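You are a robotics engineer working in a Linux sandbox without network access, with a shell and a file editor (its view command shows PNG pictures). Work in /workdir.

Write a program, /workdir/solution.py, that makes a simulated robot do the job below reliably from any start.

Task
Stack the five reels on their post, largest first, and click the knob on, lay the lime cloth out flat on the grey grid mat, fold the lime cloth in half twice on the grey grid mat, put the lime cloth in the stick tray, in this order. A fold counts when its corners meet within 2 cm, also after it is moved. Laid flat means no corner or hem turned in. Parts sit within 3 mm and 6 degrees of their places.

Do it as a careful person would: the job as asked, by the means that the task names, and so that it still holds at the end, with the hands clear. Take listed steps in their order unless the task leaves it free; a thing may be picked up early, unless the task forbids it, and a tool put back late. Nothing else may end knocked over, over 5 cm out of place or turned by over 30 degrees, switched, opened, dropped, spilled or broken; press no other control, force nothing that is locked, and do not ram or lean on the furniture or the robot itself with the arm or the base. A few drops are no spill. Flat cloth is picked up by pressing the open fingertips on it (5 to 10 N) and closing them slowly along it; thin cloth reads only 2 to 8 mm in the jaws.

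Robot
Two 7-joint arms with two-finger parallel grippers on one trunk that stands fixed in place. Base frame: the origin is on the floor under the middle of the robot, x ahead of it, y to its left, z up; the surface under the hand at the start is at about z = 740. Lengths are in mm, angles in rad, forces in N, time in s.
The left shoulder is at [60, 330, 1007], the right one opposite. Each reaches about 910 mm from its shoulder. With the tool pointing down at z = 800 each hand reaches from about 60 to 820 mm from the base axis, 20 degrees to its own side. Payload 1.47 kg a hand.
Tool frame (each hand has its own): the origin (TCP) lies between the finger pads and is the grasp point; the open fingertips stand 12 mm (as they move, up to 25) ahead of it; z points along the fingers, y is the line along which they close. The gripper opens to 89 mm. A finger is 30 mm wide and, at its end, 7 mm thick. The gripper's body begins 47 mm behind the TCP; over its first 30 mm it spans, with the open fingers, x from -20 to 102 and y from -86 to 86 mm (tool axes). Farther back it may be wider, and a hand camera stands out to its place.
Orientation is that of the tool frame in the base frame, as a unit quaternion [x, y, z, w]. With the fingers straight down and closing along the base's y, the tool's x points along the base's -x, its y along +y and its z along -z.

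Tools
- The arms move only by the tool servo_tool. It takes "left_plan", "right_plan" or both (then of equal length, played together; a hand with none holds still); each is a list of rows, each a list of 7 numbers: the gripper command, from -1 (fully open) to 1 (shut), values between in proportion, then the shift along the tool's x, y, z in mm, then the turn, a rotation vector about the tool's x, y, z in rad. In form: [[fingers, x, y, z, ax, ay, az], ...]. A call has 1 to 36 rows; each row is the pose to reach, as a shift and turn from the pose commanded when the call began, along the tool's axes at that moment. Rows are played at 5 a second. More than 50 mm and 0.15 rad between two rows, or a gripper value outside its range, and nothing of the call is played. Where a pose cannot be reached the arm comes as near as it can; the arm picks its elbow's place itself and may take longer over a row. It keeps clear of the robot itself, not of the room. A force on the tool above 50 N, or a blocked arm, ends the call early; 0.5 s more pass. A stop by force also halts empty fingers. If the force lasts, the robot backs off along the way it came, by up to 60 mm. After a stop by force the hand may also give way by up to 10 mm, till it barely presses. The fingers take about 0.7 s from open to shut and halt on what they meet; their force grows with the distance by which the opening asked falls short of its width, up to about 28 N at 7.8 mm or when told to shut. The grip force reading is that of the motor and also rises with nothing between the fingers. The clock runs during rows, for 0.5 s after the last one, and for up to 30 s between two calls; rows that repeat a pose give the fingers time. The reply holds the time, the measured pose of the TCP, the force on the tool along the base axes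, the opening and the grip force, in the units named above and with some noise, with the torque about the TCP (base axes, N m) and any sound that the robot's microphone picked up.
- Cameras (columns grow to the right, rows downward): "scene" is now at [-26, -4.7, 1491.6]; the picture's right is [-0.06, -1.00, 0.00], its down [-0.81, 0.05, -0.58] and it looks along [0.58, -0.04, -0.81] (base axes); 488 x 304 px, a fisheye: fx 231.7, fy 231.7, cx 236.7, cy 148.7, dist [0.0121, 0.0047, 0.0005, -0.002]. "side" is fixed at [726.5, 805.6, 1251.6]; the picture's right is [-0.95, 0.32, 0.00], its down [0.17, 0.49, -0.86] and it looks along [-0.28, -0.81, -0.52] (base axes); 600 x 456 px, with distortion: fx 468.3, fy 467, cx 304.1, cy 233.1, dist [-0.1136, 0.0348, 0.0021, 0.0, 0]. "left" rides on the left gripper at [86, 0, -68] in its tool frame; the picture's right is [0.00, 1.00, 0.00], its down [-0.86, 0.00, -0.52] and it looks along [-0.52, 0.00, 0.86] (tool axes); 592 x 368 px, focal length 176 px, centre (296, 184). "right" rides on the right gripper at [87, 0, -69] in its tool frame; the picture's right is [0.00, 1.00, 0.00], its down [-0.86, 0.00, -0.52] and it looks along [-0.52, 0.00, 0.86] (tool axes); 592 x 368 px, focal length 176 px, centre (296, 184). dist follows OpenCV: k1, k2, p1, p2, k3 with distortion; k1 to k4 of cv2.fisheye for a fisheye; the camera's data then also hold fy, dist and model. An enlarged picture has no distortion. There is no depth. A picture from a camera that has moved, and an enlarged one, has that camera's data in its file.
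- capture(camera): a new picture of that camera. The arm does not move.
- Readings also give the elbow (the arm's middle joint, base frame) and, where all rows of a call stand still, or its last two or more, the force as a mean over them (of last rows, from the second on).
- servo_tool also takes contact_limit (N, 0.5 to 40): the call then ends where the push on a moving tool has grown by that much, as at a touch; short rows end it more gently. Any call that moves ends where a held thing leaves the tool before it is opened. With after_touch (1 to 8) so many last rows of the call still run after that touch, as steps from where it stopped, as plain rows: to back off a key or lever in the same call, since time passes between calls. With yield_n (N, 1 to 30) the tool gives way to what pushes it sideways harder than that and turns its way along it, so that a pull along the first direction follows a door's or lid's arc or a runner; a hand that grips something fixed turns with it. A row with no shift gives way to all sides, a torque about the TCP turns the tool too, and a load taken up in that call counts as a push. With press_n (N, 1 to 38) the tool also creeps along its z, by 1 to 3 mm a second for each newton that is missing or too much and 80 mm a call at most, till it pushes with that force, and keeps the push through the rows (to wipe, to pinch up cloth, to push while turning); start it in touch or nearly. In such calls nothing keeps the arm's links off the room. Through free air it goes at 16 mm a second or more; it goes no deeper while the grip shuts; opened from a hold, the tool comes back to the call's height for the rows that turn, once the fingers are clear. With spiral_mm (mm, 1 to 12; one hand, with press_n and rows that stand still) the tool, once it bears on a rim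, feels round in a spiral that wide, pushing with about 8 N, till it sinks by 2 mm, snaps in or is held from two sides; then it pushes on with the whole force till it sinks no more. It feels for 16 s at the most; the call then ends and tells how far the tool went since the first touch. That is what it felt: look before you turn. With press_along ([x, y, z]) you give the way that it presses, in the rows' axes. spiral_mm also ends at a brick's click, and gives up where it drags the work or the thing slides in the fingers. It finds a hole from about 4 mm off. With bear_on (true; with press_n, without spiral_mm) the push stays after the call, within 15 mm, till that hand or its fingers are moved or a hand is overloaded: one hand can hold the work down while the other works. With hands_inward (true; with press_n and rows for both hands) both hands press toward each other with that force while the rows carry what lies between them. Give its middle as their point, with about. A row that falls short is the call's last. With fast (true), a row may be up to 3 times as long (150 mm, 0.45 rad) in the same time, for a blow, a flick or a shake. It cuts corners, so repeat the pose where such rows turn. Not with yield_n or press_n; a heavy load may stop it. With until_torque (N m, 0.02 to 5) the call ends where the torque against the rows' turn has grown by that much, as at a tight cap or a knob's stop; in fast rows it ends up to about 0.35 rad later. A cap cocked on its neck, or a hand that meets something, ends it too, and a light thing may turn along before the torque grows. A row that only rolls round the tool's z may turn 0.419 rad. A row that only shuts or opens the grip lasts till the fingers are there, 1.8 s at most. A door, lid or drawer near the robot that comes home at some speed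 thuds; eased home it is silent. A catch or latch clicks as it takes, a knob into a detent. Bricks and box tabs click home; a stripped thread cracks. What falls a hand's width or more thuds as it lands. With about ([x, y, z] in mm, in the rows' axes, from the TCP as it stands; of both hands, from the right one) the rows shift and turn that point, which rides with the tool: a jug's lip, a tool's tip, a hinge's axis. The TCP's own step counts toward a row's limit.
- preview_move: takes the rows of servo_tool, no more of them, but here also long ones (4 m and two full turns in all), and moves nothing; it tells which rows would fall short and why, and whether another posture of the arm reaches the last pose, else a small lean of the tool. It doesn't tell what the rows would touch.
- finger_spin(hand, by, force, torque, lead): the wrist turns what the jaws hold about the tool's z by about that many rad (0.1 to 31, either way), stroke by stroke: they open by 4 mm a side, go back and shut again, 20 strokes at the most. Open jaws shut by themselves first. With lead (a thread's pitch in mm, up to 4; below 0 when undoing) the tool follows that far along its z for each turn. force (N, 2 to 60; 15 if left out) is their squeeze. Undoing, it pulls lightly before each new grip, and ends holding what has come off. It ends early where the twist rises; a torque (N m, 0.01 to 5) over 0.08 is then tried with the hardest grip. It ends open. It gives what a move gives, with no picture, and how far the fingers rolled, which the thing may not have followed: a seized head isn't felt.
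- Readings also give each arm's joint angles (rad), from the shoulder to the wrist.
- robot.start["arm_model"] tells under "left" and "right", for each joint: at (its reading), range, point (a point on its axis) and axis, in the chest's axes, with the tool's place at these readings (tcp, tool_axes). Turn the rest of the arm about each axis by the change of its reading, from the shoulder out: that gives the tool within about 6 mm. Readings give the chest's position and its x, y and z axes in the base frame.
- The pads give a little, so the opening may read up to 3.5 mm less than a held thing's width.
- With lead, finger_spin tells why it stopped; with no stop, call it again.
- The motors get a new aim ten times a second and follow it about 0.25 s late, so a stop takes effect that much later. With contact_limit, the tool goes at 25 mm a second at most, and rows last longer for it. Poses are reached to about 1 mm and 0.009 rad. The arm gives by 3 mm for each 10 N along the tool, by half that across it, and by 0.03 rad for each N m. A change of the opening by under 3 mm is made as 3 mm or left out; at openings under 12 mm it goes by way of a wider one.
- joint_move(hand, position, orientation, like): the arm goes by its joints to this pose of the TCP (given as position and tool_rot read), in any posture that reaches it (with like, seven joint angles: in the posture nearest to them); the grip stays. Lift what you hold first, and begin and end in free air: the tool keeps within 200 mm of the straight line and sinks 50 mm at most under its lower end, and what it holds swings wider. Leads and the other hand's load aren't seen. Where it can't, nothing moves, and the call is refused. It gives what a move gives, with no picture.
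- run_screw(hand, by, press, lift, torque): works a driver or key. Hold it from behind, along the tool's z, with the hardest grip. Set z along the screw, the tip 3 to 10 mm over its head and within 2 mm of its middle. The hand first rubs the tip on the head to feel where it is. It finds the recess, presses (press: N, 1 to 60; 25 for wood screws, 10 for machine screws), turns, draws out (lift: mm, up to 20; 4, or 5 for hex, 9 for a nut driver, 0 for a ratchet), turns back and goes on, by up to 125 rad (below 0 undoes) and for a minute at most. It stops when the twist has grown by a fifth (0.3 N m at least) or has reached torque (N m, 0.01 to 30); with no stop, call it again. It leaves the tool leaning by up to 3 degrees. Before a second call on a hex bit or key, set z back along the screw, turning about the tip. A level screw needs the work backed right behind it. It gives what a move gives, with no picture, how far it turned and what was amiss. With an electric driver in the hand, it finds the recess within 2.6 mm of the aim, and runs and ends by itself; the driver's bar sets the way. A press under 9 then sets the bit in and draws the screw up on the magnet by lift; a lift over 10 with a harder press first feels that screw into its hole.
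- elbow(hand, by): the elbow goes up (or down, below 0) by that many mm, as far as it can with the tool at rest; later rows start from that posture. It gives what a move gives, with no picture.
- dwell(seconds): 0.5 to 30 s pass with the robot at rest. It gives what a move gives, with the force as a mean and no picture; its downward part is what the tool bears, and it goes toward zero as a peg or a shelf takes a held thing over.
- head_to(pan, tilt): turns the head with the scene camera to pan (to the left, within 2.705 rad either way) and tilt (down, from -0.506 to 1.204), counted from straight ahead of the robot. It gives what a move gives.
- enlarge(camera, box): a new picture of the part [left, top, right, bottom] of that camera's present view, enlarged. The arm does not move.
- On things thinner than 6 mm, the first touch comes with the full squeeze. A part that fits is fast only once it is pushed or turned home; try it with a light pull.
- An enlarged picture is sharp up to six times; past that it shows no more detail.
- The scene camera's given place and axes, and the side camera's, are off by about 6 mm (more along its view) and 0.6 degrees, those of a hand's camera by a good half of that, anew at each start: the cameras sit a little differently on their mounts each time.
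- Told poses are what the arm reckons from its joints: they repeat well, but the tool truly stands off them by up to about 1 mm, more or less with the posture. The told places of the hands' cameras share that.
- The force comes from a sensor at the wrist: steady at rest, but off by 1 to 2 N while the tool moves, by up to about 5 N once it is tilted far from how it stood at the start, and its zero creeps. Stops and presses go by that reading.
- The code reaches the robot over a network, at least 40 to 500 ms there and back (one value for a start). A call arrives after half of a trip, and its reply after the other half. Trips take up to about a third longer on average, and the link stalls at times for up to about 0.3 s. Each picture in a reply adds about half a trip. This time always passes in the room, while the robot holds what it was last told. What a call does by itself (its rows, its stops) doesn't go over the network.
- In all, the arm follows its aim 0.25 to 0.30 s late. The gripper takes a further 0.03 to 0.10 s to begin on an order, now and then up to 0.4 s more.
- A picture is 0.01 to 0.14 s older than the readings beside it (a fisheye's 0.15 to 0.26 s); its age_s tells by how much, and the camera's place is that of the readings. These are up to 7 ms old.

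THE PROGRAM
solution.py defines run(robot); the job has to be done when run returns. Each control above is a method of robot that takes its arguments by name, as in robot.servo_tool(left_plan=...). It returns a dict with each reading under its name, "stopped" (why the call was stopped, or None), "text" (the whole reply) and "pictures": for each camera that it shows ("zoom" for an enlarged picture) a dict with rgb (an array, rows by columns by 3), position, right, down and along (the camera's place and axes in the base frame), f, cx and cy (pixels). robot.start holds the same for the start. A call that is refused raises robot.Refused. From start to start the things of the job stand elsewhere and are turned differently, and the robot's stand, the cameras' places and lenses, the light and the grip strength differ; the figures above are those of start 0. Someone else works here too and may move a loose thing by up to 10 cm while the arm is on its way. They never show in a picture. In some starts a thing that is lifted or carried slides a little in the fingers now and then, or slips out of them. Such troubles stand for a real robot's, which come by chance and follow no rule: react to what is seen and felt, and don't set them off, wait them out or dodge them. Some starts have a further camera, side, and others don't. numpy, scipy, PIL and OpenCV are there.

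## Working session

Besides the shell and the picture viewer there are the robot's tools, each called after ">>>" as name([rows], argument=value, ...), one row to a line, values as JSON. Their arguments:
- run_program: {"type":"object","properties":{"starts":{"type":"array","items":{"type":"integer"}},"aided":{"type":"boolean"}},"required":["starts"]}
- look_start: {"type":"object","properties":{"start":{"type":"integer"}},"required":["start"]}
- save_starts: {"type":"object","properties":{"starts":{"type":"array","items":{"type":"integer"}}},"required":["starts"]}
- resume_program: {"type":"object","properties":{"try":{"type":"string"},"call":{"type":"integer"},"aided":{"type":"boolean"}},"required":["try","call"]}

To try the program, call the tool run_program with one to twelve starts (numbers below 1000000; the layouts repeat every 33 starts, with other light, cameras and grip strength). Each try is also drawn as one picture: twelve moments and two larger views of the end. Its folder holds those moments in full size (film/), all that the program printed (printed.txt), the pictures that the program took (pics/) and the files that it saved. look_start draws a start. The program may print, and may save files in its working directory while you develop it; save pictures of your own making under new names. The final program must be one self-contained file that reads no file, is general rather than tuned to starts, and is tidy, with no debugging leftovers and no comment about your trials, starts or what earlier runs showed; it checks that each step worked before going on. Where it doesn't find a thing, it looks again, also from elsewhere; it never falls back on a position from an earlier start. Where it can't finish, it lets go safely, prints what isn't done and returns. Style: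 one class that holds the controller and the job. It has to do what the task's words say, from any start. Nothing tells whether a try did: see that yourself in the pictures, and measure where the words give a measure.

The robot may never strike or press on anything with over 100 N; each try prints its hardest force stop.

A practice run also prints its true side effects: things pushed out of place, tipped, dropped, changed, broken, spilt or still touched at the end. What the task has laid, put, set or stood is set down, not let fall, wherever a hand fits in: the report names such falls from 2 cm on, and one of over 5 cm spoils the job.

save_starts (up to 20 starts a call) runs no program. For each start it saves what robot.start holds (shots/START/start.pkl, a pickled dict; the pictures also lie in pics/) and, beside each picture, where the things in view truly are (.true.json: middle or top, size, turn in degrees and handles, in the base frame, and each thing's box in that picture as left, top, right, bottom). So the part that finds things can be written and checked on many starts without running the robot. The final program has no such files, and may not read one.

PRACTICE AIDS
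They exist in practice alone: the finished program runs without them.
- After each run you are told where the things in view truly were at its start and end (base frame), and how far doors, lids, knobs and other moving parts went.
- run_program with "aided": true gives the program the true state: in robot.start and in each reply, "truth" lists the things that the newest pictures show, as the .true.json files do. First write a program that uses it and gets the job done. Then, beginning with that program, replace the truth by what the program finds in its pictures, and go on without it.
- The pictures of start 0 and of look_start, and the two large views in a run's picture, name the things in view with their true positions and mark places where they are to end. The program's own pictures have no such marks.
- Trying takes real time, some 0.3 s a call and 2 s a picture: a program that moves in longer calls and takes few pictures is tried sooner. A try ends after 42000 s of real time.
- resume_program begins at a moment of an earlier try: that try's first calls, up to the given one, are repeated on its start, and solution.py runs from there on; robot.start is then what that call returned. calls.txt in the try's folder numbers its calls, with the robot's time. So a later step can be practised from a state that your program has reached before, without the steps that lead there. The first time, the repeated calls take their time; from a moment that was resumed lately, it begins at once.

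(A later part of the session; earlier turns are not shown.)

```bash
cd /workdir && cat dev/cloth.py
```

```text
    # ---- cloth

    def margin(self, hand, point, axes, width=0.):
        """How much farther the arm could stretch with its fingertips at the point."""
        return ARM_REACH - stretch(hand, point - axes[:, 2] * finger_length(width), axes)

    def tilted(self, hand, point, axes, width=0., least=0.):
        """The axes, leant toward the shoulder as far as the arm's length asks for."""
        hinge = np.cross(unit(at(point - SHOULDER[hand], 0)), Z)
        leant = [turn(hinge, angle) @ axes for angle in rad(np.arange(least, 51, 2))]
        return next((option for option in leant if self.margin(hand, point, option, width) > 5), leant[-1])

    def room(self, routes, width):
        """The least that is left of reach and of distance to things along these routes."""
        cylinders = self.obstacles()
        return min(min(self.margin(hand, *pose, width), self.clearance(*pose, width, cylinders) - 8)
                   for hand, route in routes.items() for pose in route)

    def room_around(self, centre, half):
        """How far the things on the table stay from a rectangle with these half sides."""
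        cylinders = self.obstacles()
        return ((np.abs(cylinders[:, :2] - centre[:2]) - half).max(1) - cylinders[:, 2]).min()

    def lower(self, holds, width):
        """Brings the fingertips of each hand to just above the cloth at its (point, axes)."""
        if len(holds) == 1:
            self.use(*holds)
        for hand in sorted(holds, key=self.parked.__contains__):
            self.fly(hand, at(holds[hand][0], MAT + 45), holds[hand][1])
        self.grip(dict.fromkeys(holds, width))
        self.move({hand: [(at(point, MAT + 5 + np.abs(axes[2, :2]) @ [15, width / 2 + 7]), axes)]
                   for hand, (point, axes) in holds.items()})

    def let_go(self, width, *hands):
        self.grip(dict.fromkeys(hands, width))
        self.move({hand: [(self.tip(hand) - 60 * self.axes(hand)[:, 2], self.axes(hand))] for hand in hands}, 15)

    def drag(self, routes):
        """Presses the fingertips on the cloth and leads them along the routes."""
        self.lower({hand: route[0] for hand, route in routes.items()}, DRAG_WIDTH)
        self.grip(dict.fromkeys(routes, DRAG_WIDTH), 4, press_n=3)
        self.move({hand: [(at(point, self.tip(hand)[2]), axes) for point, axes in route[1:]]
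                   for hand, route in routes.items()}, 12, press_n=3)
        self.let_go(DRAG_WIDTH, *routes)

    def shift(self, centre, goal, angle):
        """Moves and turns the open cloth with both hands far apart, so that it stays smooth."""
        options, shares = [], np.linspace(0, 1, 2 + int(abs(angle) / .15))
        for left, right in product(rad(np.arange(60, 181, 20)), rad(np.arange(-150, -29, 20))):
            across, routes = along(left) - along(right), {}
            for hand, side, sign in zip(HANDS, (left, right), (1, -1)):
                points = [at(centre + share * (goal - centre) + 110 * along(side + share * angle), MAT) for share in shares]
                routes[hand] = [(point, self.tilted(hand, point, frame(heading(sign * across) + share * angle), DRAG_WIDTH))
                                for point, share in zip(points, shares)]
            poses = [(hand, *pose) for hand, route in routes.items() for pose in route]
            if norm(across) > 1.2 and all(abs(self.roll(*pose)) < 2.6 for pose in poses):
                tilt = max(np.arccos(-axes[2, 2]) for _, _, axes in poses)
                options.append((10 * min(self.room(routes, DRAG_WIDTH), 5) + 110 * norm(across) - 100 * tilt
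                                + 10 * unit(across)[1], routes))
        self.drag(max(options, key=lambda option: option[0])[1])

    def roll(self, hand, point, axes):
        return wrap(np.arctan2(axes[0, 1], -axes[1, 1]) - heading(point - WRIST * axes[:, 2] - SHOULDER[hand]))

    def pinch(self, holds, width):
        """Gathers a ridge of flat cloth with each hand at its (point, axes)."""
        self.lower(holds, width)
        self.grip(dict.fromkeys(holds, width), 4, press_n=7)
        self.play({hand: [(self.tcp(hand), self.axes(hand), opening) for opening in (*np.linspace(width, 14, 5)[1:], 0, 0)]
                   for hand in holds}, press_n=7)

    def plan_folds(self, outline):
        """The holds at the middles of the side hems, the routes of the first fold and that of the second."""
        near_left, near_right, far_right, far_left = corners_of(outline, X)
        ahead = unit(far_left + far_right - near_left - near_right)
        left = np.cross(Z, ahead)
        points = {'left': rim_of(outline, (near_left + far_left) / 2 + 1.5 * ahead, left) - 23 * left,
                  'right': rim_of(outline, (near_right + far_right) / 2 - ahead, -left) + 26 * left}
        grips = {'left': frame(heading(left)), 'right': frame(heading(-left))}
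        pitch = next(angle for angle in rad(np.arange(0, 60, 2))
                     if self.margin('left', points['left'], turn(ahead, -angle) @ grips['left'], 40) > 5)
        grips['left'] = turn(ahead, -pitch) @ grips['left']
        steps = [(None, 60, 0), (None, 126, 12), (None, 161, 25), (206, 158, 25), (186, 144, 25), (126, 121, 25),
                 (86, 86, 25), (30, 28, 20), (0, 8, 18)]
        options = []
        for back, aside, last_lean in product(range(45, 156, 22), (26, 6, -14, -30), (25, 5)):
            end = ((self.mat - outline.centre) @ ahead - back) * ahead + ((self.mat - outline.centre) @ left + aside) * left
            routes = {hand: [(at(point if run is None else point + end + run * ahead, MAT + height),
                              turn(left, -rad(lean)) @ grips[hand]) for run, height, lean in steps]
                      for hand, point in points.items()}
            start, finish = routes['left'][-1][0], routes['right'][-1][0] + 7 * left
            swing, tilt = [], 0
            for angle in np.linspace(0, np.pi, 13)[1:]:
                radial = np.cos(angle) * left + np.sin(angle) * ahead
                point = (start + finish) / 2 + np.cos(angle) * (start - finish) / 2 + 105 * np.sin(angle) * ahead
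                point[2] = MAT + np.interp(angle, [0, .6, 1.2, 2.2, 2.9, np.pi], [8, 44, 55, 55, 30, 19])
                lean = np.interp(angle, [0, .5, 1, np.pi], [-18, 0, 15, last_lean])
                axes = turn(radial, rad(lean)) @ frame(heading(radial), -pitch * max(0, 1 - angle))
                swing.append((point, self.tilted('left', point, axes, least=np.interp(angle, [.8, 2], [0, 25]))))
                tilt = max(tilt, np.arccos(min(1, axes[:, 2] @ swing[-1][1][:, 2])))
            room = min(self.room(routes, 18), self.room({'left': swing}, 18),
                       self.room_around(outline.centre + end + 90 * ahead, (100, CLOTH_SIDE / 2)))
            options.append((10 * min(room, 4) - 100 * tilt - .05 * back + .05 * aside + .5 * last_lean, routes, swing))
        _, routes, swing = max(options, key=lambda option: option[0])
        return {hand: (points[hand], grips[hand]) for hand in HANDS}, routes, swing

    def fold(self, outline):
        """Lays the hanging halves down toward the robot, then swings the fold's left end over the hems onto its right end."""
        holds, routes, swing = self.plan_folds(outline)
        self.pinch(holds, 40)
        self.move(routes, 12)
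        self.let_go(18, 'right')
        self.park('right')
        self.note('F1')
        self.move({'left': swing}, 12)
        self.let_go(18, 'left')
        return swing[-1][0] + 50 * Y + 65 * X

    def to_tray(self, outline):
        """Takes the middle of the second fold and draws the pack over the rim into the tray."""
        hand, (tray, yaw) = 'left', self.tray
        corners, entry, tray = corners_of(outline, Y), along(yaw + np.pi / 2), tray + 20 * along(yaw)
        outward = np.cross(unit(corners[3] - corners[2]), Z)
        edge = rim_of(outline, corners[2:].mean(0) + 25 * np.cross(outward, Z), outward)

        def leaning(way, lean, pitch):
            return turn(np.cross(Z, way), rad(lean)) @ frame(heading(way) - np.pi / 2, rad(pitch))

        def least_pitch(point, way, lean, width):
            return next((pitch for pitch in range(0, 36, 3) if self.margin(hand, point, leaning(way, lean, pitch), width) > 10), 36)
        lean, depth = 30, 21
        width = (depth + 9) / np.cos(rad(lean))
        pitch = least_pitch(edge, outward, lean, width)
        axes = leaning(outward, lean, pitch)
        across, low = axes[:, 1] * np.sign(axes[:, 1] @ outward), .5 + 7 * np.sin(rad(lean)) + 15 * np.sin(rad(pitch))

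        def pose(opening):
            gap = max(opening, 4)
            point = at(edge - depth * outward + gap * np.cos(rad(lean)) * outward, MAT + low) - across * gap / 2
            return point - axes[:, 2] * finger_length(opening), axes, opening
        self.use(hand)
        point = pose(width)[0] + axes[:, 2] * finger_length(width)
        self.fly(hand, point + 50 * Z, axes)
        self.grip({hand: width})
        self.go(hand, point, axes, 15)
        self.play({hand: [pose(opening) for opening in (width, *np.linspace(width, 14, int((width - 10) / 3.5))[1:], 7, 0, 0)]})
        tip, before, high = self.tip(hand), at(tray, MAT) - (TRAY_SIDE / 2 + 35) * entry, 40
        way = unit(at(before - 25 * entry - tip, 0))
        stops = [(tip + 15 * outward, 14, outward, 30), (tip + 40 * way, 14, way, 30), (before - 35 * entry, 20, way, 30)]
        stops += [(tray + run * entry, height, entry, lean) for run, height, lean in
                  ((-150, high, 35), (-60, high, 35), (0, high - 10, 35), (35, 28, 30), (58, 14, 30))]
        route = [(at(point, MAT + height), leaning(way, lean, least_pitch(at(point, MAT + height), way, lean, 0)))
                 for point, height, way, lean in stops]
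        self.move({hand: route[:3]}, 12)
        self.move({hand: route[3:]}, 12)
        self.let_go(22, hand)
```

```bash
cd /workdir && cat dev/core.py dev/vis.py
```

```text
"""Stack the reels, click the knob on, fold the lime cloth twice and put it in the tray."""
from functools import partial
from itertools import combinations, product
from types import SimpleNamespace

import cv2
import numpy as np
from scipy import ndimage
from scipy.optimize import least_squares
from scipy.spatial.transform import Rotation

HANDS = ('left', 'right')
SHOULDER = {'left': np.array([60., 330., 1007.]), 'right': np.array([60., -330., 1007.])}
X, Y, Z = np.eye(3)
TABLE = 740.
MAT = TABLE + 2
MAT_SIDE, TRAY_SIDE, CLOTH_SIDE = 372., 230., 302.
REEL_HEIGHT, KNOB_HEIGHT, KNOB_RADIUS = 16., 20., 12.
BASE_RADIUS, BASE_TOP, ROD_RADIUS, ROD_TOP = 40., TABLE + 16, 4.6, TABLE + 108
TRAY_RIM, TRAVEL = TABLE + 24, ROD_TOP + 70
WORKPLACE = np.array([620., -110., TABLE]), (420, 620)
OPEN, DRAG_WIDTH, SPARE = 89., 20., 16.
WRIST, ARM_REACH = 247., 638.
rad = np.radians

WHITE, DARK, GREY, WOOD = (232, 228, 220), (35, 33, 30), (150, 150, 150), (196, 145, 92)
REELS = (('purple reel', 29, (140, 45, 150)), ('orange reel', 25.5, (235, 120, 40)), ('red reel', 22, (225, 52, 66)),
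         ('teal reel', 18.5, (70, 175, 165)), ('pink reel', 15, (235, 120, 175)))


def vec(*values):
    return np.array(values, float)


def at(point, z):
    return vec(point[0], point[1], z)


def norm(v):
    return float(np.linalg.norm(v))


def unit(v):
    return v / np.linalg.norm(v)


def heading(v):
    return float(np.arctan2(v[1], v[0]))


def along(angle):
    return vec(np.cos(angle), np.sin(angle), 0)


def wrap(angle):
    return (angle + np.pi) % (2 * np.pi) - np.pi


def turn(axis, angle):
    return cv2.Rodrigues(np.asarray(axis, float) * float(angle))[0]


def frame(azimuth, tilt=0.):
    """Tool axes with the camera toward the azimuth and the fingers tilted that way from straight down."""
    c, s, ct, st = np.cos(azimuth), np.sin(azimuth), np.cos(tilt), np.sin(tilt)
    return np.array([[ct * c, s, st * c], [ct * s, -c, st * s], [st, 0, -ct]])


def finger_length(width):
    """How far the fingertips stand ahead of the TCP at this opening."""
    return float(np.sqrt(55 ** 2 - (width / 2 - 9.035) ** 2) - 30.04)


def stretch(hand, tcp, axes):
    """Distance that the arm has to span for this pose."""
    wrist = tcp - WRIST * axes[:, 2] - SHOULDER[hand]
    ahead = wrist @ axes[:, 2]
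    return float(np.hypot(ahead, norm(wrist - ahead * axes[:, 2]) - 76))


def hand_spheres(width):
    """The gripper, its camera and the wrist as spheres (x, y, z, radius) in the tool frame."""
    tip, half = finger_length(width), width / 2
    spheres = [(86, 0, -68, 20), (65, 0, -100, 10), (-35, 0, -100, 22)]
    spheres += [(0, 0, z, 50) for z in (-125, -165, -205, -245)]
    for side in (-1, 1):
        spheres += [(x, side * (half + 4), tip - 4, 5) for x in (-11, 0, 11)]
        spheres += [(x, side * (half + 7), tip - back, 8) for x in (-8, 8) for back in (16, 30, 44)]
        spheres += [(0, side * (half + 24), -45, 18), (0, side * 12, -70, 22), (0, side * 32, -85, 26)]
    return np.array(spheres, float)


def forward_kinematics(model, joints):
    """Tool pose, joint axes and points on them, in the chest's frame."""
    rotation, shift, axes, points = np.eye(3), np.zeros(3), [], []
    for axis, point, change in zip(np.array(model['axis']), np.array(model['point']), joints - model['at']):
        axes.append(rotation @ axis)
        points.append(rotation @ point + shift)
        step = turn(unit(axis), change)
        shift = rotation @ (point - step @ point) + shift
        rotation = rotation @ step
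    return rotation @ model['tcp'] + shift, rotation @ np.array(model['tool_axes']).T, np.array(axes), np.array(points)


def project(picture, points):
    """Pixel columns and rows of base-frame points."""
    local = (np.asarray(points, float) - picture['position']) @ picture['axes']
    x, y, z = local[..., 0], local[..., 1], local[..., 2]
    if picture.get('model') == 'fisheye':
        radius = np.hypot(x, y) + 1e-9
        angle = np.arctan2(radius, z)
        scale = angle * np.polyval([*picture['dist'][::-1], 1], angle ** 2) / radius
    else:
        scale = 1 / np.maximum(z, 1e-3)
    return picture['cx'] + picture['f'] * x * scale, picture['cy'] + picture['f'] * y * scale


def onto_plane(origin, points, z):
    """Where the rays from the origin through the points meet the height z."""
    rays = np.asarray(points, float) - origin
    return origin + rays * ((z - origin[2]) / rays[..., 2])[..., None]


def sample(picture, points):
    """Colours at a two-dimensional array of base-frame points; NaN outside the picture."""
    u, v = project(picture, points)
    return cv2.remap(picture['rgb'].astype(np.float32), u.astype(np.float32), v.astype(np.float32),
                     cv2.INTER_LINEAR, borderValue=(np.nan,) * 3)



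def top_view(pictures, centre, half, scale=1.):
    """The pictures redrawn on the level of the centre, and the place of each pixel; rows go along x."""
    x, y = np.meshgrid(*(np.arange(-reach, reach, 1 / scale) for reach in np.broadcast_to(half, 2)), indexing='ij')
    places = centre + np.stack([x, y, 0 * x], -1)
    colours, nearest = np.full(places.shape, np.nan, np.float32), np.full(x.shape, np.inf)
    for picture in pictures:
        seen, (u, v) = sample(picture, places), project(picture, places)
        gains = (colours / (seen + 1))[::3, ::3, 1]
        if np.isfinite(gains).any():
            seen *= np.nanmedian(gains)
        distance = np.hypot(u - picture['rgb'].shape[1] / 2, v - picture['rgb'].shape[0] / 2)
        better = (distance < nearest) & np.isfinite(seen[..., 0])
        colours[better], nearest[better] = seen[better], distance[better]
    return colours, places


def shades(colours):
    """Redness, blueness and brightness as logarithms, to which light and colour cast only add constants."""
    red, green, blue = np.moveaxis(np.log(np.asarray(colours, np.float32) + 8), -1, 0)
    return np.stack([red - green, blue - green, (red + green + blue) / 6], -1)


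def likeness(colours, rings):
    """How well a top view matches, round each pixel, concentric rings of (inner radius, outer radius, colour)."""
    reach = int(rings[-1][1]) + 1
    distance = np.hypot(*np.mgrid[-reach:reach + 1, -reach:reach + 1])
    pattern, mask = np.zeros((*distance.shape, 3), np.float32), np.zeros(distance.shape, np.float32)
    for inner, outer, colour in rings:
        ring = (distance >= inner) & (distance < outer)
        pattern[ring], mask[ring] = shades(colour), 1
    mask /= mask.sum()
    pattern -= np.tensordot(mask, pattern, 2)
    seen = np.nan_to_num(shades(colours) - shades(GREY))
    spread = cv2.filter2D((seen ** 2).sum(2), -1, mask) - (cv2.filter2D(seen, -1, mask) ** 2).sum(2)
    shared = sum(cv2.filter2D(seen[..., k], -1, mask * pattern[..., k]) for k in range(3))
    own = (mask * (pattern ** 2).sum(2)).sum()
    shown = cv2.filter2D(np.float32(np.isfinite(colours[..., 0])), -1, mask, borderType=cv2.BORDER_CONSTANT)
    return shared / np.sqrt(own * np.maximum(spread, own / 6)) * (shown > .9)


def prominence(colours, inner, outer):
    """How much whiter a disc round each pixel is than anything on a wider circle."""
    white = ndimage.gaussian_filter(np.log(np.nan_to_num(colours).min(2) + 8), 1.5)
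    around = [np.roll(white, np.round(outer * way[:2]).astype(int), (0, 1)) for way in circle(1, 12)[1]]
    return cv2.erode(white, cv2.getStructuringElement(cv2.MORPH_ELLIPSE, (2 * inner + 1,) * 2)) - np.max(around, 0)


def circle(radius, count=48):
    """Points on a circle and their outward normals."""
    normals = np.array([along(angle) for angle in np.arange(count) * 2 * np.pi / count])
    return radius * normals, normals


def square(side, yaw):
    """Points on a square and their outward normals."""
    normals = np.repeat([along(yaw + quarter * np.pi / 2) for quarter in range(4)], 12, 0)
    return side * (normals / 2 + np.tile(np.linspace(-.47, .47, 12), 4)[:, None] * np.cross(Z, normals)), normals


def edge_scores(signal, shapes, pixel, blur, floor):
    """For each shape, laid round each pixel: how surely the signal rises across it (or, with several channels, changes)."""
    signal = np.atleast_3d(signal)
    slopes = np.nan_to_num([ndimage.gaussian_filter(signal, (blur, blur, 0), order=order) for order in ((1, 0, 0), (0, 1, 0))])
    slopes /= np.sqrt((slopes ** 2).sum((0, 3), keepdims=True)) + floor
    scores = np.zeros((len(shapes), *signal.shape[:2]), np.float32)
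    for score, (points, normals) in zip(scores, shapes):
        for point, normal in zip(points, np.float32(normals)):
            slope = normal[0] * slopes[0] + normal[1] * slopes[1]
            slope = slope[..., 0] if signal.shape[2] == 1 else np.linalg.norm(slope, axis=2)
            score += np.roll(slope, -np.round(point[:2] / pixel).astype(int), (0, 1)) / len(points)
    return scores


def find_shape(signal, places, shapes, floor, step=1, reach=np.inf):
    """The best edge score of any of the shapes within reach of the view's middle, with its place and the shape's number."""
    signal = ndimage.convolve(np.atleast_3d(signal), np.ones((step, step, 1)) / step ** 2)[::step, ::step]
    places = places[::step, ::step]
    scores = edge_scores(signal, shapes, places[1, 0, 0] - places[0, 0, 0], 1.5, floor)
    scores *= np.linalg.norm(places - places.mean((0, 1)), axis=2) < reach
    number, row, column = np.unravel_index(scores.argmax(), scores.shape)
    return scores.max(), places[row, column], number


def wooden_rim(colours):
    """How surely the rim of the post's base runs round each pixel."""
    hues = shades(colours)[..., :2]
    hues = hues - np.median(hues[np.abs(hues).max(2) < .25], 0) - shades(WOOD)[:2]
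    return edge_scores(np.minimum(np.linalg.norm(hues, axis=2), .35), [circle(BASE_RADIUS, 32)], 1, 2.5, .02)[0]


def find_circle(picture, centre, radius, reach, weights=None, sizes=(1,)):
    """The score and centre of the level circle within reach of the centre at which the weighted colours rise outward.

    Without weights any change of colour counts. A circle that looks larger or smaller is nearer or farther."""
    colours, places = top_view([picture], centre, radius * max(sizes) + reach, 4)
    signal = np.log(colours + 8) if weights is None else np.log(colours + 8) @ unit(weights)
    shapes = [circle(radius * size) for size in sizes]
    score, place, number = find_shape(signal, places, shapes, .06, reach=reach)
    return score, picture['position'] + (place - picture['position']) / sizes[number]


def find_rod(picture, tip):
    """The score and place of the rod's round end near the tip; its shaft is seen running toward the camera."""
    away = unit(at(tip - picture['position'], 0))
    points, normals = circle(ROD_RADIUS)
    far, side = normals @ away > 0, np.cross(Z, away)
    flanks = [(ROD_RADIUS * normal - run * away, normal) for normal in (side, -side) for run in range(1, 8)]
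    shape = [np.vstack([end[far], flank]) for end, flank in zip((points, normals), zip(*flanks))]
    colours, places = top_view([picture], tip, 20, 4)
    return find_shape(np.log(colours + 8), places, [shape], .06, reach=10)[:2]


def coolness(colours):
    return np.log(colours[..., 2] + 8) - np.log(colours[..., 0] + 8)


def find_mat(colours, places):
    """The centre of the square that holds the most bluish grey and nothing else but the cloth."""
    grey = np.abs(shades(colours)[..., :2]).max(2) < .35
    bluer = coolness(colours) - np.percentile(coolness(colours)[grey], 30)
    vote = np.where(grey, np.interp(bluer, [0, .18, .36, .5], [-1, 1, 1, -1]), -1)
    score = ndimage.uniform_filter(np.where(lime(colours), .3, vote), int(MAT_SIDE), mode='constant', cval=-1)
    return places.reshape(-1, 3)[score.argmax()]


def find_tray(colours, places, step):
    """The score, centre and yaw of the wooden square."""
    signal = np.where(lime(colours), np.nan, np.maximum(coolness(colours), -.45))
    yaws = rad(np.arange(-45, 45, 2))
    score, place, number = find_shape(signal, places, [square(TRAY_SIDE, yaw) for yaw in yaws], .04, step)
    return score, place, yaws[number]


def relief(colours):
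    """Fine detail of a picture as bytes, whatever the light."""
    grey = np.log(np.nan_to_num(colours.mean(2)) + 8)
    return np.clip(128 + 500 * (ndimage.gaussian_filter(grey, 1) - ndimage.gaussian_filter(grey, 5)), 0, 255).astype(np.uint8)


def match_views(first, second, on_mat):
    """Pixels that show the same spots of the mat in two top views: colours give the shift, the grid the detail."""
    clear = on_mat & ndimage.binary_erosion(np.logical_and(*(view.max(2) > .5 * np.nanmedian(view) for view in (first, second))),
                                            iterations=24)
    inner, (cool_first, cool_second) = np.s_[45:-45, 45:-45], (np.nan_to_num(coolness(view)) for view in (first, second))
    misfit = cv2.matchTemplate(cool_second, cool_first[inner], cv2.TM_SQDIFF, mask=np.uint8(clear[inner]))
    starts = cv2.goodFeaturesToTrack(relief(first), 150, .15, 12, mask=np.uint8(clear))
    if starts is None:
        return np.zeros((2, 0, 2))
    guess = starts + np.float32(cv2.minMaxLoc(misfit)[2]) - 45
    ends, found, _ = cv2.calcOpticalFlowPyrLK(relief(first), relief(second), starts, guess.copy(), winSize=(25, 25), maxLevel=1,
                                              flags=cv2.OPTFLOW_USE_INITIAL_FLOW)
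    good = (found[:, 0] > 0) & (np.abs(ends - guess).max((1, 2)) < 10)
    return starts[good, 0], ends[good, 0]


def fit_mount(views, spot, mat):
    """The shift and turn of a hand's camera, in the tool frame, with which its (picture, tool axes) views agree on the mat."""
    tops = [top_view([picture], spot, 150, 1.5) for picture, _ in views]
    places, matches = tops[0][1], []
    for pair in combinations(range(len(views)), 2):
        pixels = match_views(*(tops[k][0] for k in pair), np.abs(places - mat).max(2) < MAT_SIDE / 2 + 15)
        matches.append([(views[k][0]['position'], views[k][1], places[0, 0] + seen @ np.array([Y, X]) / 1.5)
                        for k, seen in zip(pair, pixels)])

    def misfit(mount, scale):
        def place(position, tool, points):
            origin = position + tool @ mount[:3]
            return onto_plane(origin, origin + (points - position) @ turn(tool @ mount[3:], 1).T, MAT)
        gaps = np.concatenate([(place(*a) - place(*b))[:, :2] for a, b in matches])
        gaps /= np.sqrt(1 + (gaps ** 2).sum(1, keepdims=True) / scale ** 2)
        return np.r_[mount / np.repeat([6, .01], 3), gaps.ravel()]

    mount = np.zeros(6)
    for scale in (10, 2, .6):
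        mount = least_squares(misfit, mount, x_scale=np.repeat([1, .003], 3), args=(scale,)).x
    return mount


def lime(colours):
    """The pixels of the cloth: those near its own hue in this light, and the paler ones along their edge."""
    colours = ndimage.gaussian_filter(np.nan_to_num(colours), (.7, .7, 0))
    red, green, blue = np.moveaxis(colours, -1, 0)
    greenish, hues = np.minimum(.6 * green - blue, 1.02 * green - red) > .4, shades(colours)[..., :2]
    sure = greenish & (hues @ [1, .4] < -.35)
    if sure.any():
        sure = greenish & (hues < np.median(hues[sure], 0) + [.1, .35]).all(2)
    return ndimage.binary_dilation(ndimage.binary_opening(sure, iterations=2), iterations=4) & greenish


def meet(first, second):
    """Where the straight lines through two sets of points cross."""
    ways = [np.linalg.svd(points - points.mean(0), full_matrices=False)[2][0] for points in (first, second)]
    shares = np.linalg.lstsq(np.array([ways[0], -ways[1]]).T, second.mean(0) - first.mean(0), rcond=None)[0]
    return first.mean(0) + shares[0] * ways[0]


def outline_of(colours, places):
    """The cloth as seen from above: its area, centre and anticlockwise edge, and whether all of it shows; or None."""
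    labels, count = ndimage.label(lime(colours), np.ones((3, 3)))
    if not count:
        return None
    body = ndimage.binary_fill_holes(labels == 1 + np.argmax(np.bincount(labels.ravel())[1:]))
    shown = ndimage.binary_erosion(np.isfinite(colours[..., 0]), iterations=3)
    contour = max(cv2.findContours(np.uint8(body), cv2.RETR_EXTERNAL, cv2.CHAIN_APPROX_NONE)[0], key=len)[:, 0]
    edge = ndimage.gaussian_filter1d(places[contour[:, 1], contour[:, 0]], 1.5, axis=0, mode='wrap')
    if np.cross(edge, np.roll(edge, -1, 0))[:, 2].sum() < 0:
        edge = edge[::-1]
    run = np.r_[0, np.cumsum(np.linalg.norm(np.roll(edge, -1, 0) - edge, axis=1))]
    edge = np.array([np.interp(np.arange(run[-1]), run[:-1], axis, period=run[-1]) for axis in edge.T]).T
    return SimpleNamespace(area=body.sum(), centre=places[body].mean(0), edge=edge, whole=shown[body].all())


def yaw_of(outline):
    """The turn, within 45 degrees, of the smallest rectangle round an outline."""
    return wrap(4 * rad(cv2.minAreaRect(np.float32(outline.edge[:, :2]))[2])) / 4


def corners_of(outline, ahead):
    """Near left, near right, far right and far left corner for someone who looks that way."""
    left, corners = np.cross(Z, ahead), []
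    for outward in (left - ahead, -left - ahead, ahead - left, ahead + left):
        index = np.argmax(outline.edge @ outward)
        place = meet(*(outline.edge.take(index + way * np.arange(8, 34), 0, mode='wrap') for way in (-1, 1)))
        corners.append(at(place if norm(place - outline.edge[index]) < 9 else outline.edge[index], MAT))
    return np.array(corners)


def rim_of(outline, point, outward):
    """Where the outline crosses the line that runs outward through the point."""
    offsets = outline.edge - point
    crossing = (np.abs(offsets @ np.cross(Z, outward)) < 10) & ((outline.edge - outline.centre) @ outward > 0)
    return point + outward * np.median(offsets[crossing] @ outward)


def fills_square(outline, side, slack):
    """Whether the outline is a square with this side, to within the slack."""
    corners = corners_of(outline, along(yaw_of(outline)))
    sides = np.linalg.norm(corners - np.roll(corners, 1, 0), axis=1)
    return np.abs(sides - side).max() < slack and abs(np.sqrt(outline.area) - side) < .75 * slack


def bluntness(outline):
    """How far the outline stays short of the point where the hems would meet, at its bluntest corner."""
    indices = [np.linalg.norm((outline.edge - tip)[:, :2], axis=1).argmin() for tip in tips_of(outline)[0]]
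    points = [meet(*(outline.edge.take(index + way * np.arange(40, 90), 0, mode='wrap') for way in (-1, 1))) for index in indices]
    return max(norm(point - outline.centre) - (outline.edge - outline.centre).dot(unit(point - outline.centre)).max() for point in points)


def tips_of(outline):
    """The four places where a rumpled outline reaches farthest, anticlockwise, and the ways in which they point."""
    reaches = outline.edge @ circle(1, 72)[1].T
    first = reaches.max(0).reshape(4, -1).sum(0).argmax()
    indices = reaches.argmax(0)[first::18]
    behind = [outline.edge.take(index + np.arange(-30, 31), 0, mode='wrap').mean(0) for index in indices]
    return outline.edge[indices], [unit(outline.edge[index] - point) for index, point in zip(indices, behind)]
```

```bash
cd /workdir && cat dev/ctl.py dev/see.py
```

```text
class Job:
    def __init__(self, robot):
        self.robot = robot
        self.state = robot.start
        self.model = robot.start['arm_model']
        self.chest = np.array(robot.start['chest position'])
        self.opening = {hand: OPEN for hand in HANDS}
        self.mount = {hand: np.zeros(6) for hand in HANDS}
        self.parked = set()
        self.mat = self.tray = self.cloth = self.carried = None
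        self.post = SimpleNamespace(name='post', radius=BASE_RADIUS, height=ROD_TOP - TABLE, place=None)
        self.reels = [SimpleNamespace(name=name, radius=radius, height=REEL_HEIGHT, place=None,
                                      rings=[(0, 5, DARK), (5.5, 11, WHITE), (11, radius - 3, colour), (radius - 3, radius, WHITE)],
                                      edge=(REEL_HEIGHT, radius - 3.2, np.log(np.divide(WHITE, colour))))
                      for name, radius, colour in REELS]
        self.knob = SimpleNamespace(name='knob', radius=KNOB_RADIUS, height=KNOB_HEIGHT, place=None,
                                    rings=[(0, 10, WHITE), (15, 21, GREY)], edge=(KNOB_HEIGHT / 2, KNOB_RADIUS, None))
        self.mistaken = []
        self.loose = [*self.reels, self.knob]
        self.stacked = 0

    # ---- arms

    def call(self, name, **arguments):
        reply = getattr(self.robot, name)(**arguments)
        if 'left_position' in reply:
            self.state = reply
        return reply

    def tcp(self, hand):
        return np.array(self.state[hand + '_position'], float)

    def axes(self, hand):
        return Rotation.from_quat(self.state[hand + '_tool_rot']).as_matrix()

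    def width(self, hand):
        return self.state[hand + '_grip_width']

    def tip(self, hand):
        return self.tcp(hand) + self.axes(hand)[:, 2] * finger_length(self.opening[hand])

    def play(self, paths, **options):
        """Plays equally long lists of (TCP, axes, opening); returns why it was stopped, if it was."""
        self.parked -= set(paths)
        for first in range(0, len(next(iter(paths.values()))), 36):
            plans = {}
            for hand, path in paths.items():
                origin, axes, rows = self.tcp(hand), self.axes(hand), path[first:first + 36]
                plans[hand + '_plan'] = [
                    [float(np.clip(1 - 2 * width / OPEN, -1, 1)), *((point - origin) @ axes).tolist(),
                     *Rotation.from_matrix(axes.T @ goal).as_rotvec().tolist()] for point, goal, width in rows]
                self.opening[hand] = rows[-1][2]
            stopped = self.call('servo_tool', **plans, **options)['stopped']
            if stopped:
                return stopped
        return None

    def move(self, routes, step=30., **options):
        """Leads the fingertips of one or both hands along lists of (point, axes)."""
        now = {hand: (self.tip(hand), self.axes(hand)) for hand in routes}
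        paths = {hand: [] for hand in routes}
        for goals in zip(*routes.values()):
            goals = dict(zip(routes, goals))
            turns = {hand: Rotation.from_matrix(now[hand][1].T @ goals[hand][1]).as_rotvec() for hand in routes}
            count = 1 + int(max(max(norm(goals[h][0] - now[h][0]) / step, norm(turns[h]) / .11) for h in routes))
            for hand, path in paths.items():
                width = self.opening[hand]
                for share in np.arange(1, count + 1) / count:
                    axes = now[hand][1] @ turn(turns[hand], share)
                    point = now[hand][0] + (goals[hand][0] - now[hand][0]) * share
                    path.append((point - axes[:, 2] * finger_length(width), axes, width))
            now = goals
        return self.play(paths, **options)

    def go(self, hand, point, axes=None, step=30., **options):
        return self.move({hand: [(point, self.axes(hand) if axes is None else axes)]}, step, **options)

    def grip(self, widths, rows=1, **options):
        """Sets the openings with the arms standing still."""
        return self.play({hand: [(self.tcp(hand), self.axes(hand), width)] * rows
                          for hand, width in widths.items()}, **options)

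    def posture(self, hand, point, axes):
        """Joint angles with the elbow up that put the fingertips at the point, or None."""
        tcp = point - axes[:, 2] * finger_length(self.opening[hand])
        if stretch(hand, tcp, axes) > ARM_REACH:
            return None
        model, side = self.model[hand], 1 if hand == 'right' else -1
        outward = heading(tcp - WRIST * axes[:, 2] - SHOULDER[hand])
        roll = wrap(outward - np.arctan2(axes[0, 1], -axes[1, 1]))
        joints = vec(side * outward, .4, 0, 1.8, 0, .9 if axes[2, 2] < -.45 else -.4, side * roll)
        low, high = np.array(model['range']).T + [[.08], [-.08]]
        low[3] = .45
        for _ in range(40):
            place, rotation, joint_axes, points = forward_kinematics(model, joints)
            error = np.r_[(tcp - self.chest - place) / 300, Rotation.from_matrix(axes @ rotation.T).as_rotvec()]
            if norm(error) < 2e-3:
                return joints
            jacobian = np.vstack([np.cross(joint_axes, place - points).T / 300, joint_axes.T])
            jacobian[:, 2] = 0
            change = jacobian.T @ np.linalg.solve(jacobian @ jacobian.T + 1e-3 * np.eye(6), error)
            joints = np.clip(joints + change * min(1, .4 / np.abs(change).max()), low, high)
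        return None

    def within_reach(self, hand, point, axes):
        """The point, drawn toward the shoulder as far as the arm's length asks for."""
        inward = unit(at(SHOULDER[hand] - point, 0))
        while stretch(hand, point - axes[:, 2] * finger_length(self.opening[hand]), axes) > ARM_REACH - 4:
            point = point + 3 * inward
        return point

    def rise(self, *hands):
        """Lifts the hands to where they pass over everything."""
        routes = {}
        for hand in hands:
            tip, axes = self.tip(hand), self.axes(hand)
            if tip[2] < TRAVEL - 15:
                routes[hand] = [(self.within_reach(hand, at(tip, z), axes), axes)
                                for z in (min(tip[2] + 45, TRAVEL), TRAVEL)]
        if routes:
            self.move(routes)

    def fly(self, hand, point, axes):
        """Goes over everything to the point and arrives, if it can, in the posture with the elbow up."""
        self.rise(hand)
        self.parked.discard(hand)
        above = at(point, max(point[2], TRAVEL))
        easier = unit(at(SHOULDER[hand] - point, 0)) * np.sign(250 - self.margin(hand, above, axes)) + Z / 4
        for elbow_up, detour in product((True, False), (0, 60, 130, 200)):
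            via = self.within_reach(hand, above + detour * easier, axes)
            joints = self.posture(hand, via, axes)
            if joints is None:
                continue
            try:
                self.call('joint_move', hand=hand, **({'like': joints.tolist()} if elbow_up else {}),
                          position=(via - axes[:, 2] * finger_length(self.opening[hand])).tolist(),
                          orientation=Rotation.from_matrix(axes).as_quat().tolist())
            except self.robot.Refused:
                self.note('refused', hand, None, via, joints)
                continue
            if detour or point[2] < TRAVEL:
                self.move({hand: [(self.within_reach(hand, goal, axes), axes) for goal in (above, point)]})
            return
        raise RuntimeError('the %s arm finds no way to a pose' % hand)

    def park(self, *hands):
        """Takes the hands to the sides, out of each other's way and out of the head's view."""
        self.rise(*hands)
        for hand in set(hands) - self.parked:
            outward = rad(65 if hand == 'left' else -65)
            self.fly(hand, at(SHOULDER[hand] + 330 * along(outward), 1040), frame(outward))
            self.parked.add(hand)

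    def use(self, hand):
        self.park(*(other for other in HANDS if other != hand))

    def obstacles(self, skip=None):
        """Everything that stands on the table as upright cylinders (x, y, radius, top)."""
        cylinders = [(*part.place[:2], part.radius, TABLE + part.height)
                     for part in self.loose if part is not skip and part.place is not None]
        if skip is not self.post:
            cylinders += [(*self.post.place[:2], radius, top) for radius, top in (
                (BASE_RADIUS, BASE_TOP), (self.reels[0].radius, BASE_TOP + self.stacked * REEL_HEIGHT), (KNOB_RADIUS, ROD_TOP + 12))]
        centre, yaw = self.tray
        for side in yaw + np.arange(4) * np.pi / 2:
            for offset in np.linspace(-110, 110, 19):
                cylinders.append((*(centre + 110 * along(side) + offset * along(side + np.pi / 2))[:2], 7, TABLE + 24))
        return np.array(cylinders)

    def clearance(self, point, axes, width, cylinders):
        """Least distance from the hand, with its fingertips at the point, to the cylinders and the wall."""
        spheres = hand_spheres(width)
        centres = point + (spheres[:, :3] - Z * finger_length(width)) @ axes.T
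        beside = np.linalg.norm(centres[:, None, :2] - cylinders[:, :2], axis=2) - cylinders[:, 2]
        above = centres[:, None, 2] - cylinders[:, 3]
        gaps = np.hypot(np.maximum(beside, 0), np.maximum(above, 0)) - spheres[:, 3:]
        return min(gaps.min(), (self.mat[0] + 305 - centres[:, 0] - spheres[:, 3]).min())

    # ---- cameras

    def corrected(self, camera, picture):
        """The picture with its axes as a matrix and, for a hand's camera, with the calibrated mount."""
        picture = dict(picture, position=np.array(picture['position'], float),
                       axes=np.array([picture['right'], picture['down'], picture['along']], float).T)
        if camera in HANDS:
            tool, mount = self.axes(camera), self.mount[camera]
            picture['position'] += tool @ mount[:3]
            picture['axes'] = turn(tool @ mount[3:], 1) @ picture['axes']
        return picture

    def look(self, camera, point, radius):
        """An enlarged picture of the disc with this radius round the point."""
        if camera == 'scene':
            view = self.head_view
        else:
            view, tool = dict(self.hand_view[camera]), self.axes(camera)
            view.update(position=self.tcp(camera) + tool @ view['position'], axes=tool @ view['axes'])
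        u, v = project(view, [point + radius * along(angle) for angle in np.arange(12) * np.pi / 6])
        rows, columns = view['rgb'].shape[:2]
        box = np.clip([u.min(), v.min(), u.max(), v.max()], 0, [columns - 12, rows - 12, columns, rows])
        box[2:] = np.maximum(box[2:], box[:2] + 12)
        reply = self.call('enlarge', camera=camera, box=[int(round(edge)) for edge in box])
        return self.corrected(camera, reply['pictures']['zoom'])

    def note_hand_cameras(self):
        """Keeps where each hand's camera is told to sit in its tool frame."""
        self.hand_view = {}
        for hand in HANDS:
            view, tool = self.corrected(hand, self.call('capture', camera=hand)['pictures'][hand]), self.axes(hand)
            self.hand_view[hand] = dict(view, position=(view['position'] - self.tcp(hand)) @ tool,
                                        axes=tool.T @ view['axes'])

    def turn_head(self, pan, tilt):
        self.call('head_to', pan=pan, tilt=tilt)
        self.call('dwell', seconds=.5)
        self.head_view = self.corrected('scene', self.call('capture', camera='scene')['pictures']['scene'])


    def calibrate(self, hand):
        """Finds how the hand's camera really sits, from views of the mat's grid as the wrist rolls."""
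        self.use(hand)
        self.grip({hand: OPEN})
        spot = self.mat + vec(-140, 140 if hand == 'left' else -140, 0)
        outward, views = heading(spot - SHOULDER[hand]), []
        for height, roll, aside in ((135, -1.4, 0), (135, 0, -60), (135, 0, 60), (135, 1.4, 0), (260, 1.4, -50), (260, -1.4, 50)):
            axes = frame(outward + roll)
            point = self.within_reach(hand, at(spot, MAT + height) + aside * along(outward + np.pi / 2), axes)
            (self.go if views else self.fly)(hand, point, axes)
            views.append((self.look(hand, spot, 150), self.axes(hand)))
        self.mount[hand] += fit_mount(views, spot, self.mat)

    def view_from_above(self, hand, centre, radius):
        """A picture of the disc round the centre, taken by the hand's camera from over it."""
        self.use(hand)
        outward = heading(centre - SHOULDER[hand])
        self.fly(hand, at(centre, MAT + 1.75 * radius - 105) - 55 * along(outward), frame(outward, rad(15)))
        return self.look(hand, at(centre, MAT), radius)

    def notice(self, pictures, centre, half):
        """Takes down where the pictures show the post and the loose parts; returns the names of those that they show."""
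        colours, places = top_view(pictures, at(centre, BASE_TOP - 1), half)

        def distance(point):
            return np.linalg.norm((places - point)[..., :2], axis=2)
        free, seen = np.ones(places.shape[:2], bool), set()
        for thing in (self.post, *self.loose):
            near = free & (thing.place is None or distance(thing.place) < 130)
            if near.any():
                score = wooden_rim(colours) + .25 if thing is self.post else likeness(colours, thing.rings)
                if thing is self.knob:
                    score = np.minimum(score, .55 + prominence(colours, 5, 20))
                for name, place in self.mistaken:
                    near &= (name != thing.name) | (distance(place) > 25)
                self.note('score', thing, score * near, places)
                if (score * near).max() > .6:
                    thing.place = at(places.reshape(-1, 3)[(score * near).argmax()], TABLE)
                    seen.add(thing.name)
            if thing.name in seen or thing is self.post and thing.place is not None:
                for height in np.linspace(0, thing.height, 4):
                    free &= distance(onto_plane(pictures[0]['position'], thing.place + height * Z, BASE_TOP)) > thing.radius + 5
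        return seen

    def survey(self):
        """Pictures of the whole table from the head."""
        self.park(*HANDS)
        self.turn_head(-.15, .9)
        return [self.look('scene', vec(x, y, TABLE), 260) for x in (420, 790) for y in (-520, -130, 260)]

    def search(self, thing):
        """Looks for a thing all over the table, from the head and then from the hands."""
        thing.place = None
        if thing.name in self.notice(self.survey(), *WORKPLACE):
            return
        for y, x in product((-500, -150, 200), (380, 700)):
            picture = self.view_from_above('right' if y < 0 else 'left', vec(x, y, TABLE), 260)
            if thing.name in self.notice([picture], vec(x, y, TABLE), 280):
                return
        raise RuntimeError('the %s is not to be seen' % thing.name)

    def take_stock(self):
        """Finds the things of the job and calibrates the hands' cameras."""
        self.note_hand_cameras()
        pictures, (centre, half) = self.survey(), WORKPLACE
        self.mat = find_mat(*top_view(pictures, at(centre, MAT), half))
        self.tray = find_tray(*top_view(pictures, at(centre, TRAY_RIM), half), 5)[1:]
        self.notice(pictures, centre, half)
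        for hand in HANDS:
            self.calibrate(hand)
        self.mat = find_mat(*top_view([self.view_from_above('right', self.mat, 240)], self.mat, 280))
        self.view_tray()
        if self.post.place is None:
            self.search(self.post)

    def view_tray(self):
        centre = self.tray[0]
        score, *tray = find_tray(*top_view([self.view_from_above('left', centre, 220)], centre, 260), 3)
        self.note('tray', score, *tray)
        if score < .4:
            score, *tray = find_tray(*top_view(self.survey(), at(WORKPLACE[0], TRAY_RIM), WORKPLACE[1]), 5)
        if score < .33:
            raise RuntimeError('the tray is not to be seen')
        self.tray = tray

    def view_cloth(self, centre, radius=230):
        """The cloth's outline, seen by the right hand's camera from straight above."""
        self.grip({'right': OPEN})
        for _ in range(4):
            picture = self.view_from_above('right', centre, radius)
            outline = outline_of(*top_view([picture], at(centre, MAT + 1), radius + 40))
            if outline and outline.whole:
                return outline
            outline = outline or outline_of(*top_view(self.survey(), *WORKPLACE))
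            if outline:
                centre, radius = outline.centre, max(radius + 30, 230)
        raise RuntimeError('the cloth is not to be seen as a whole')
```

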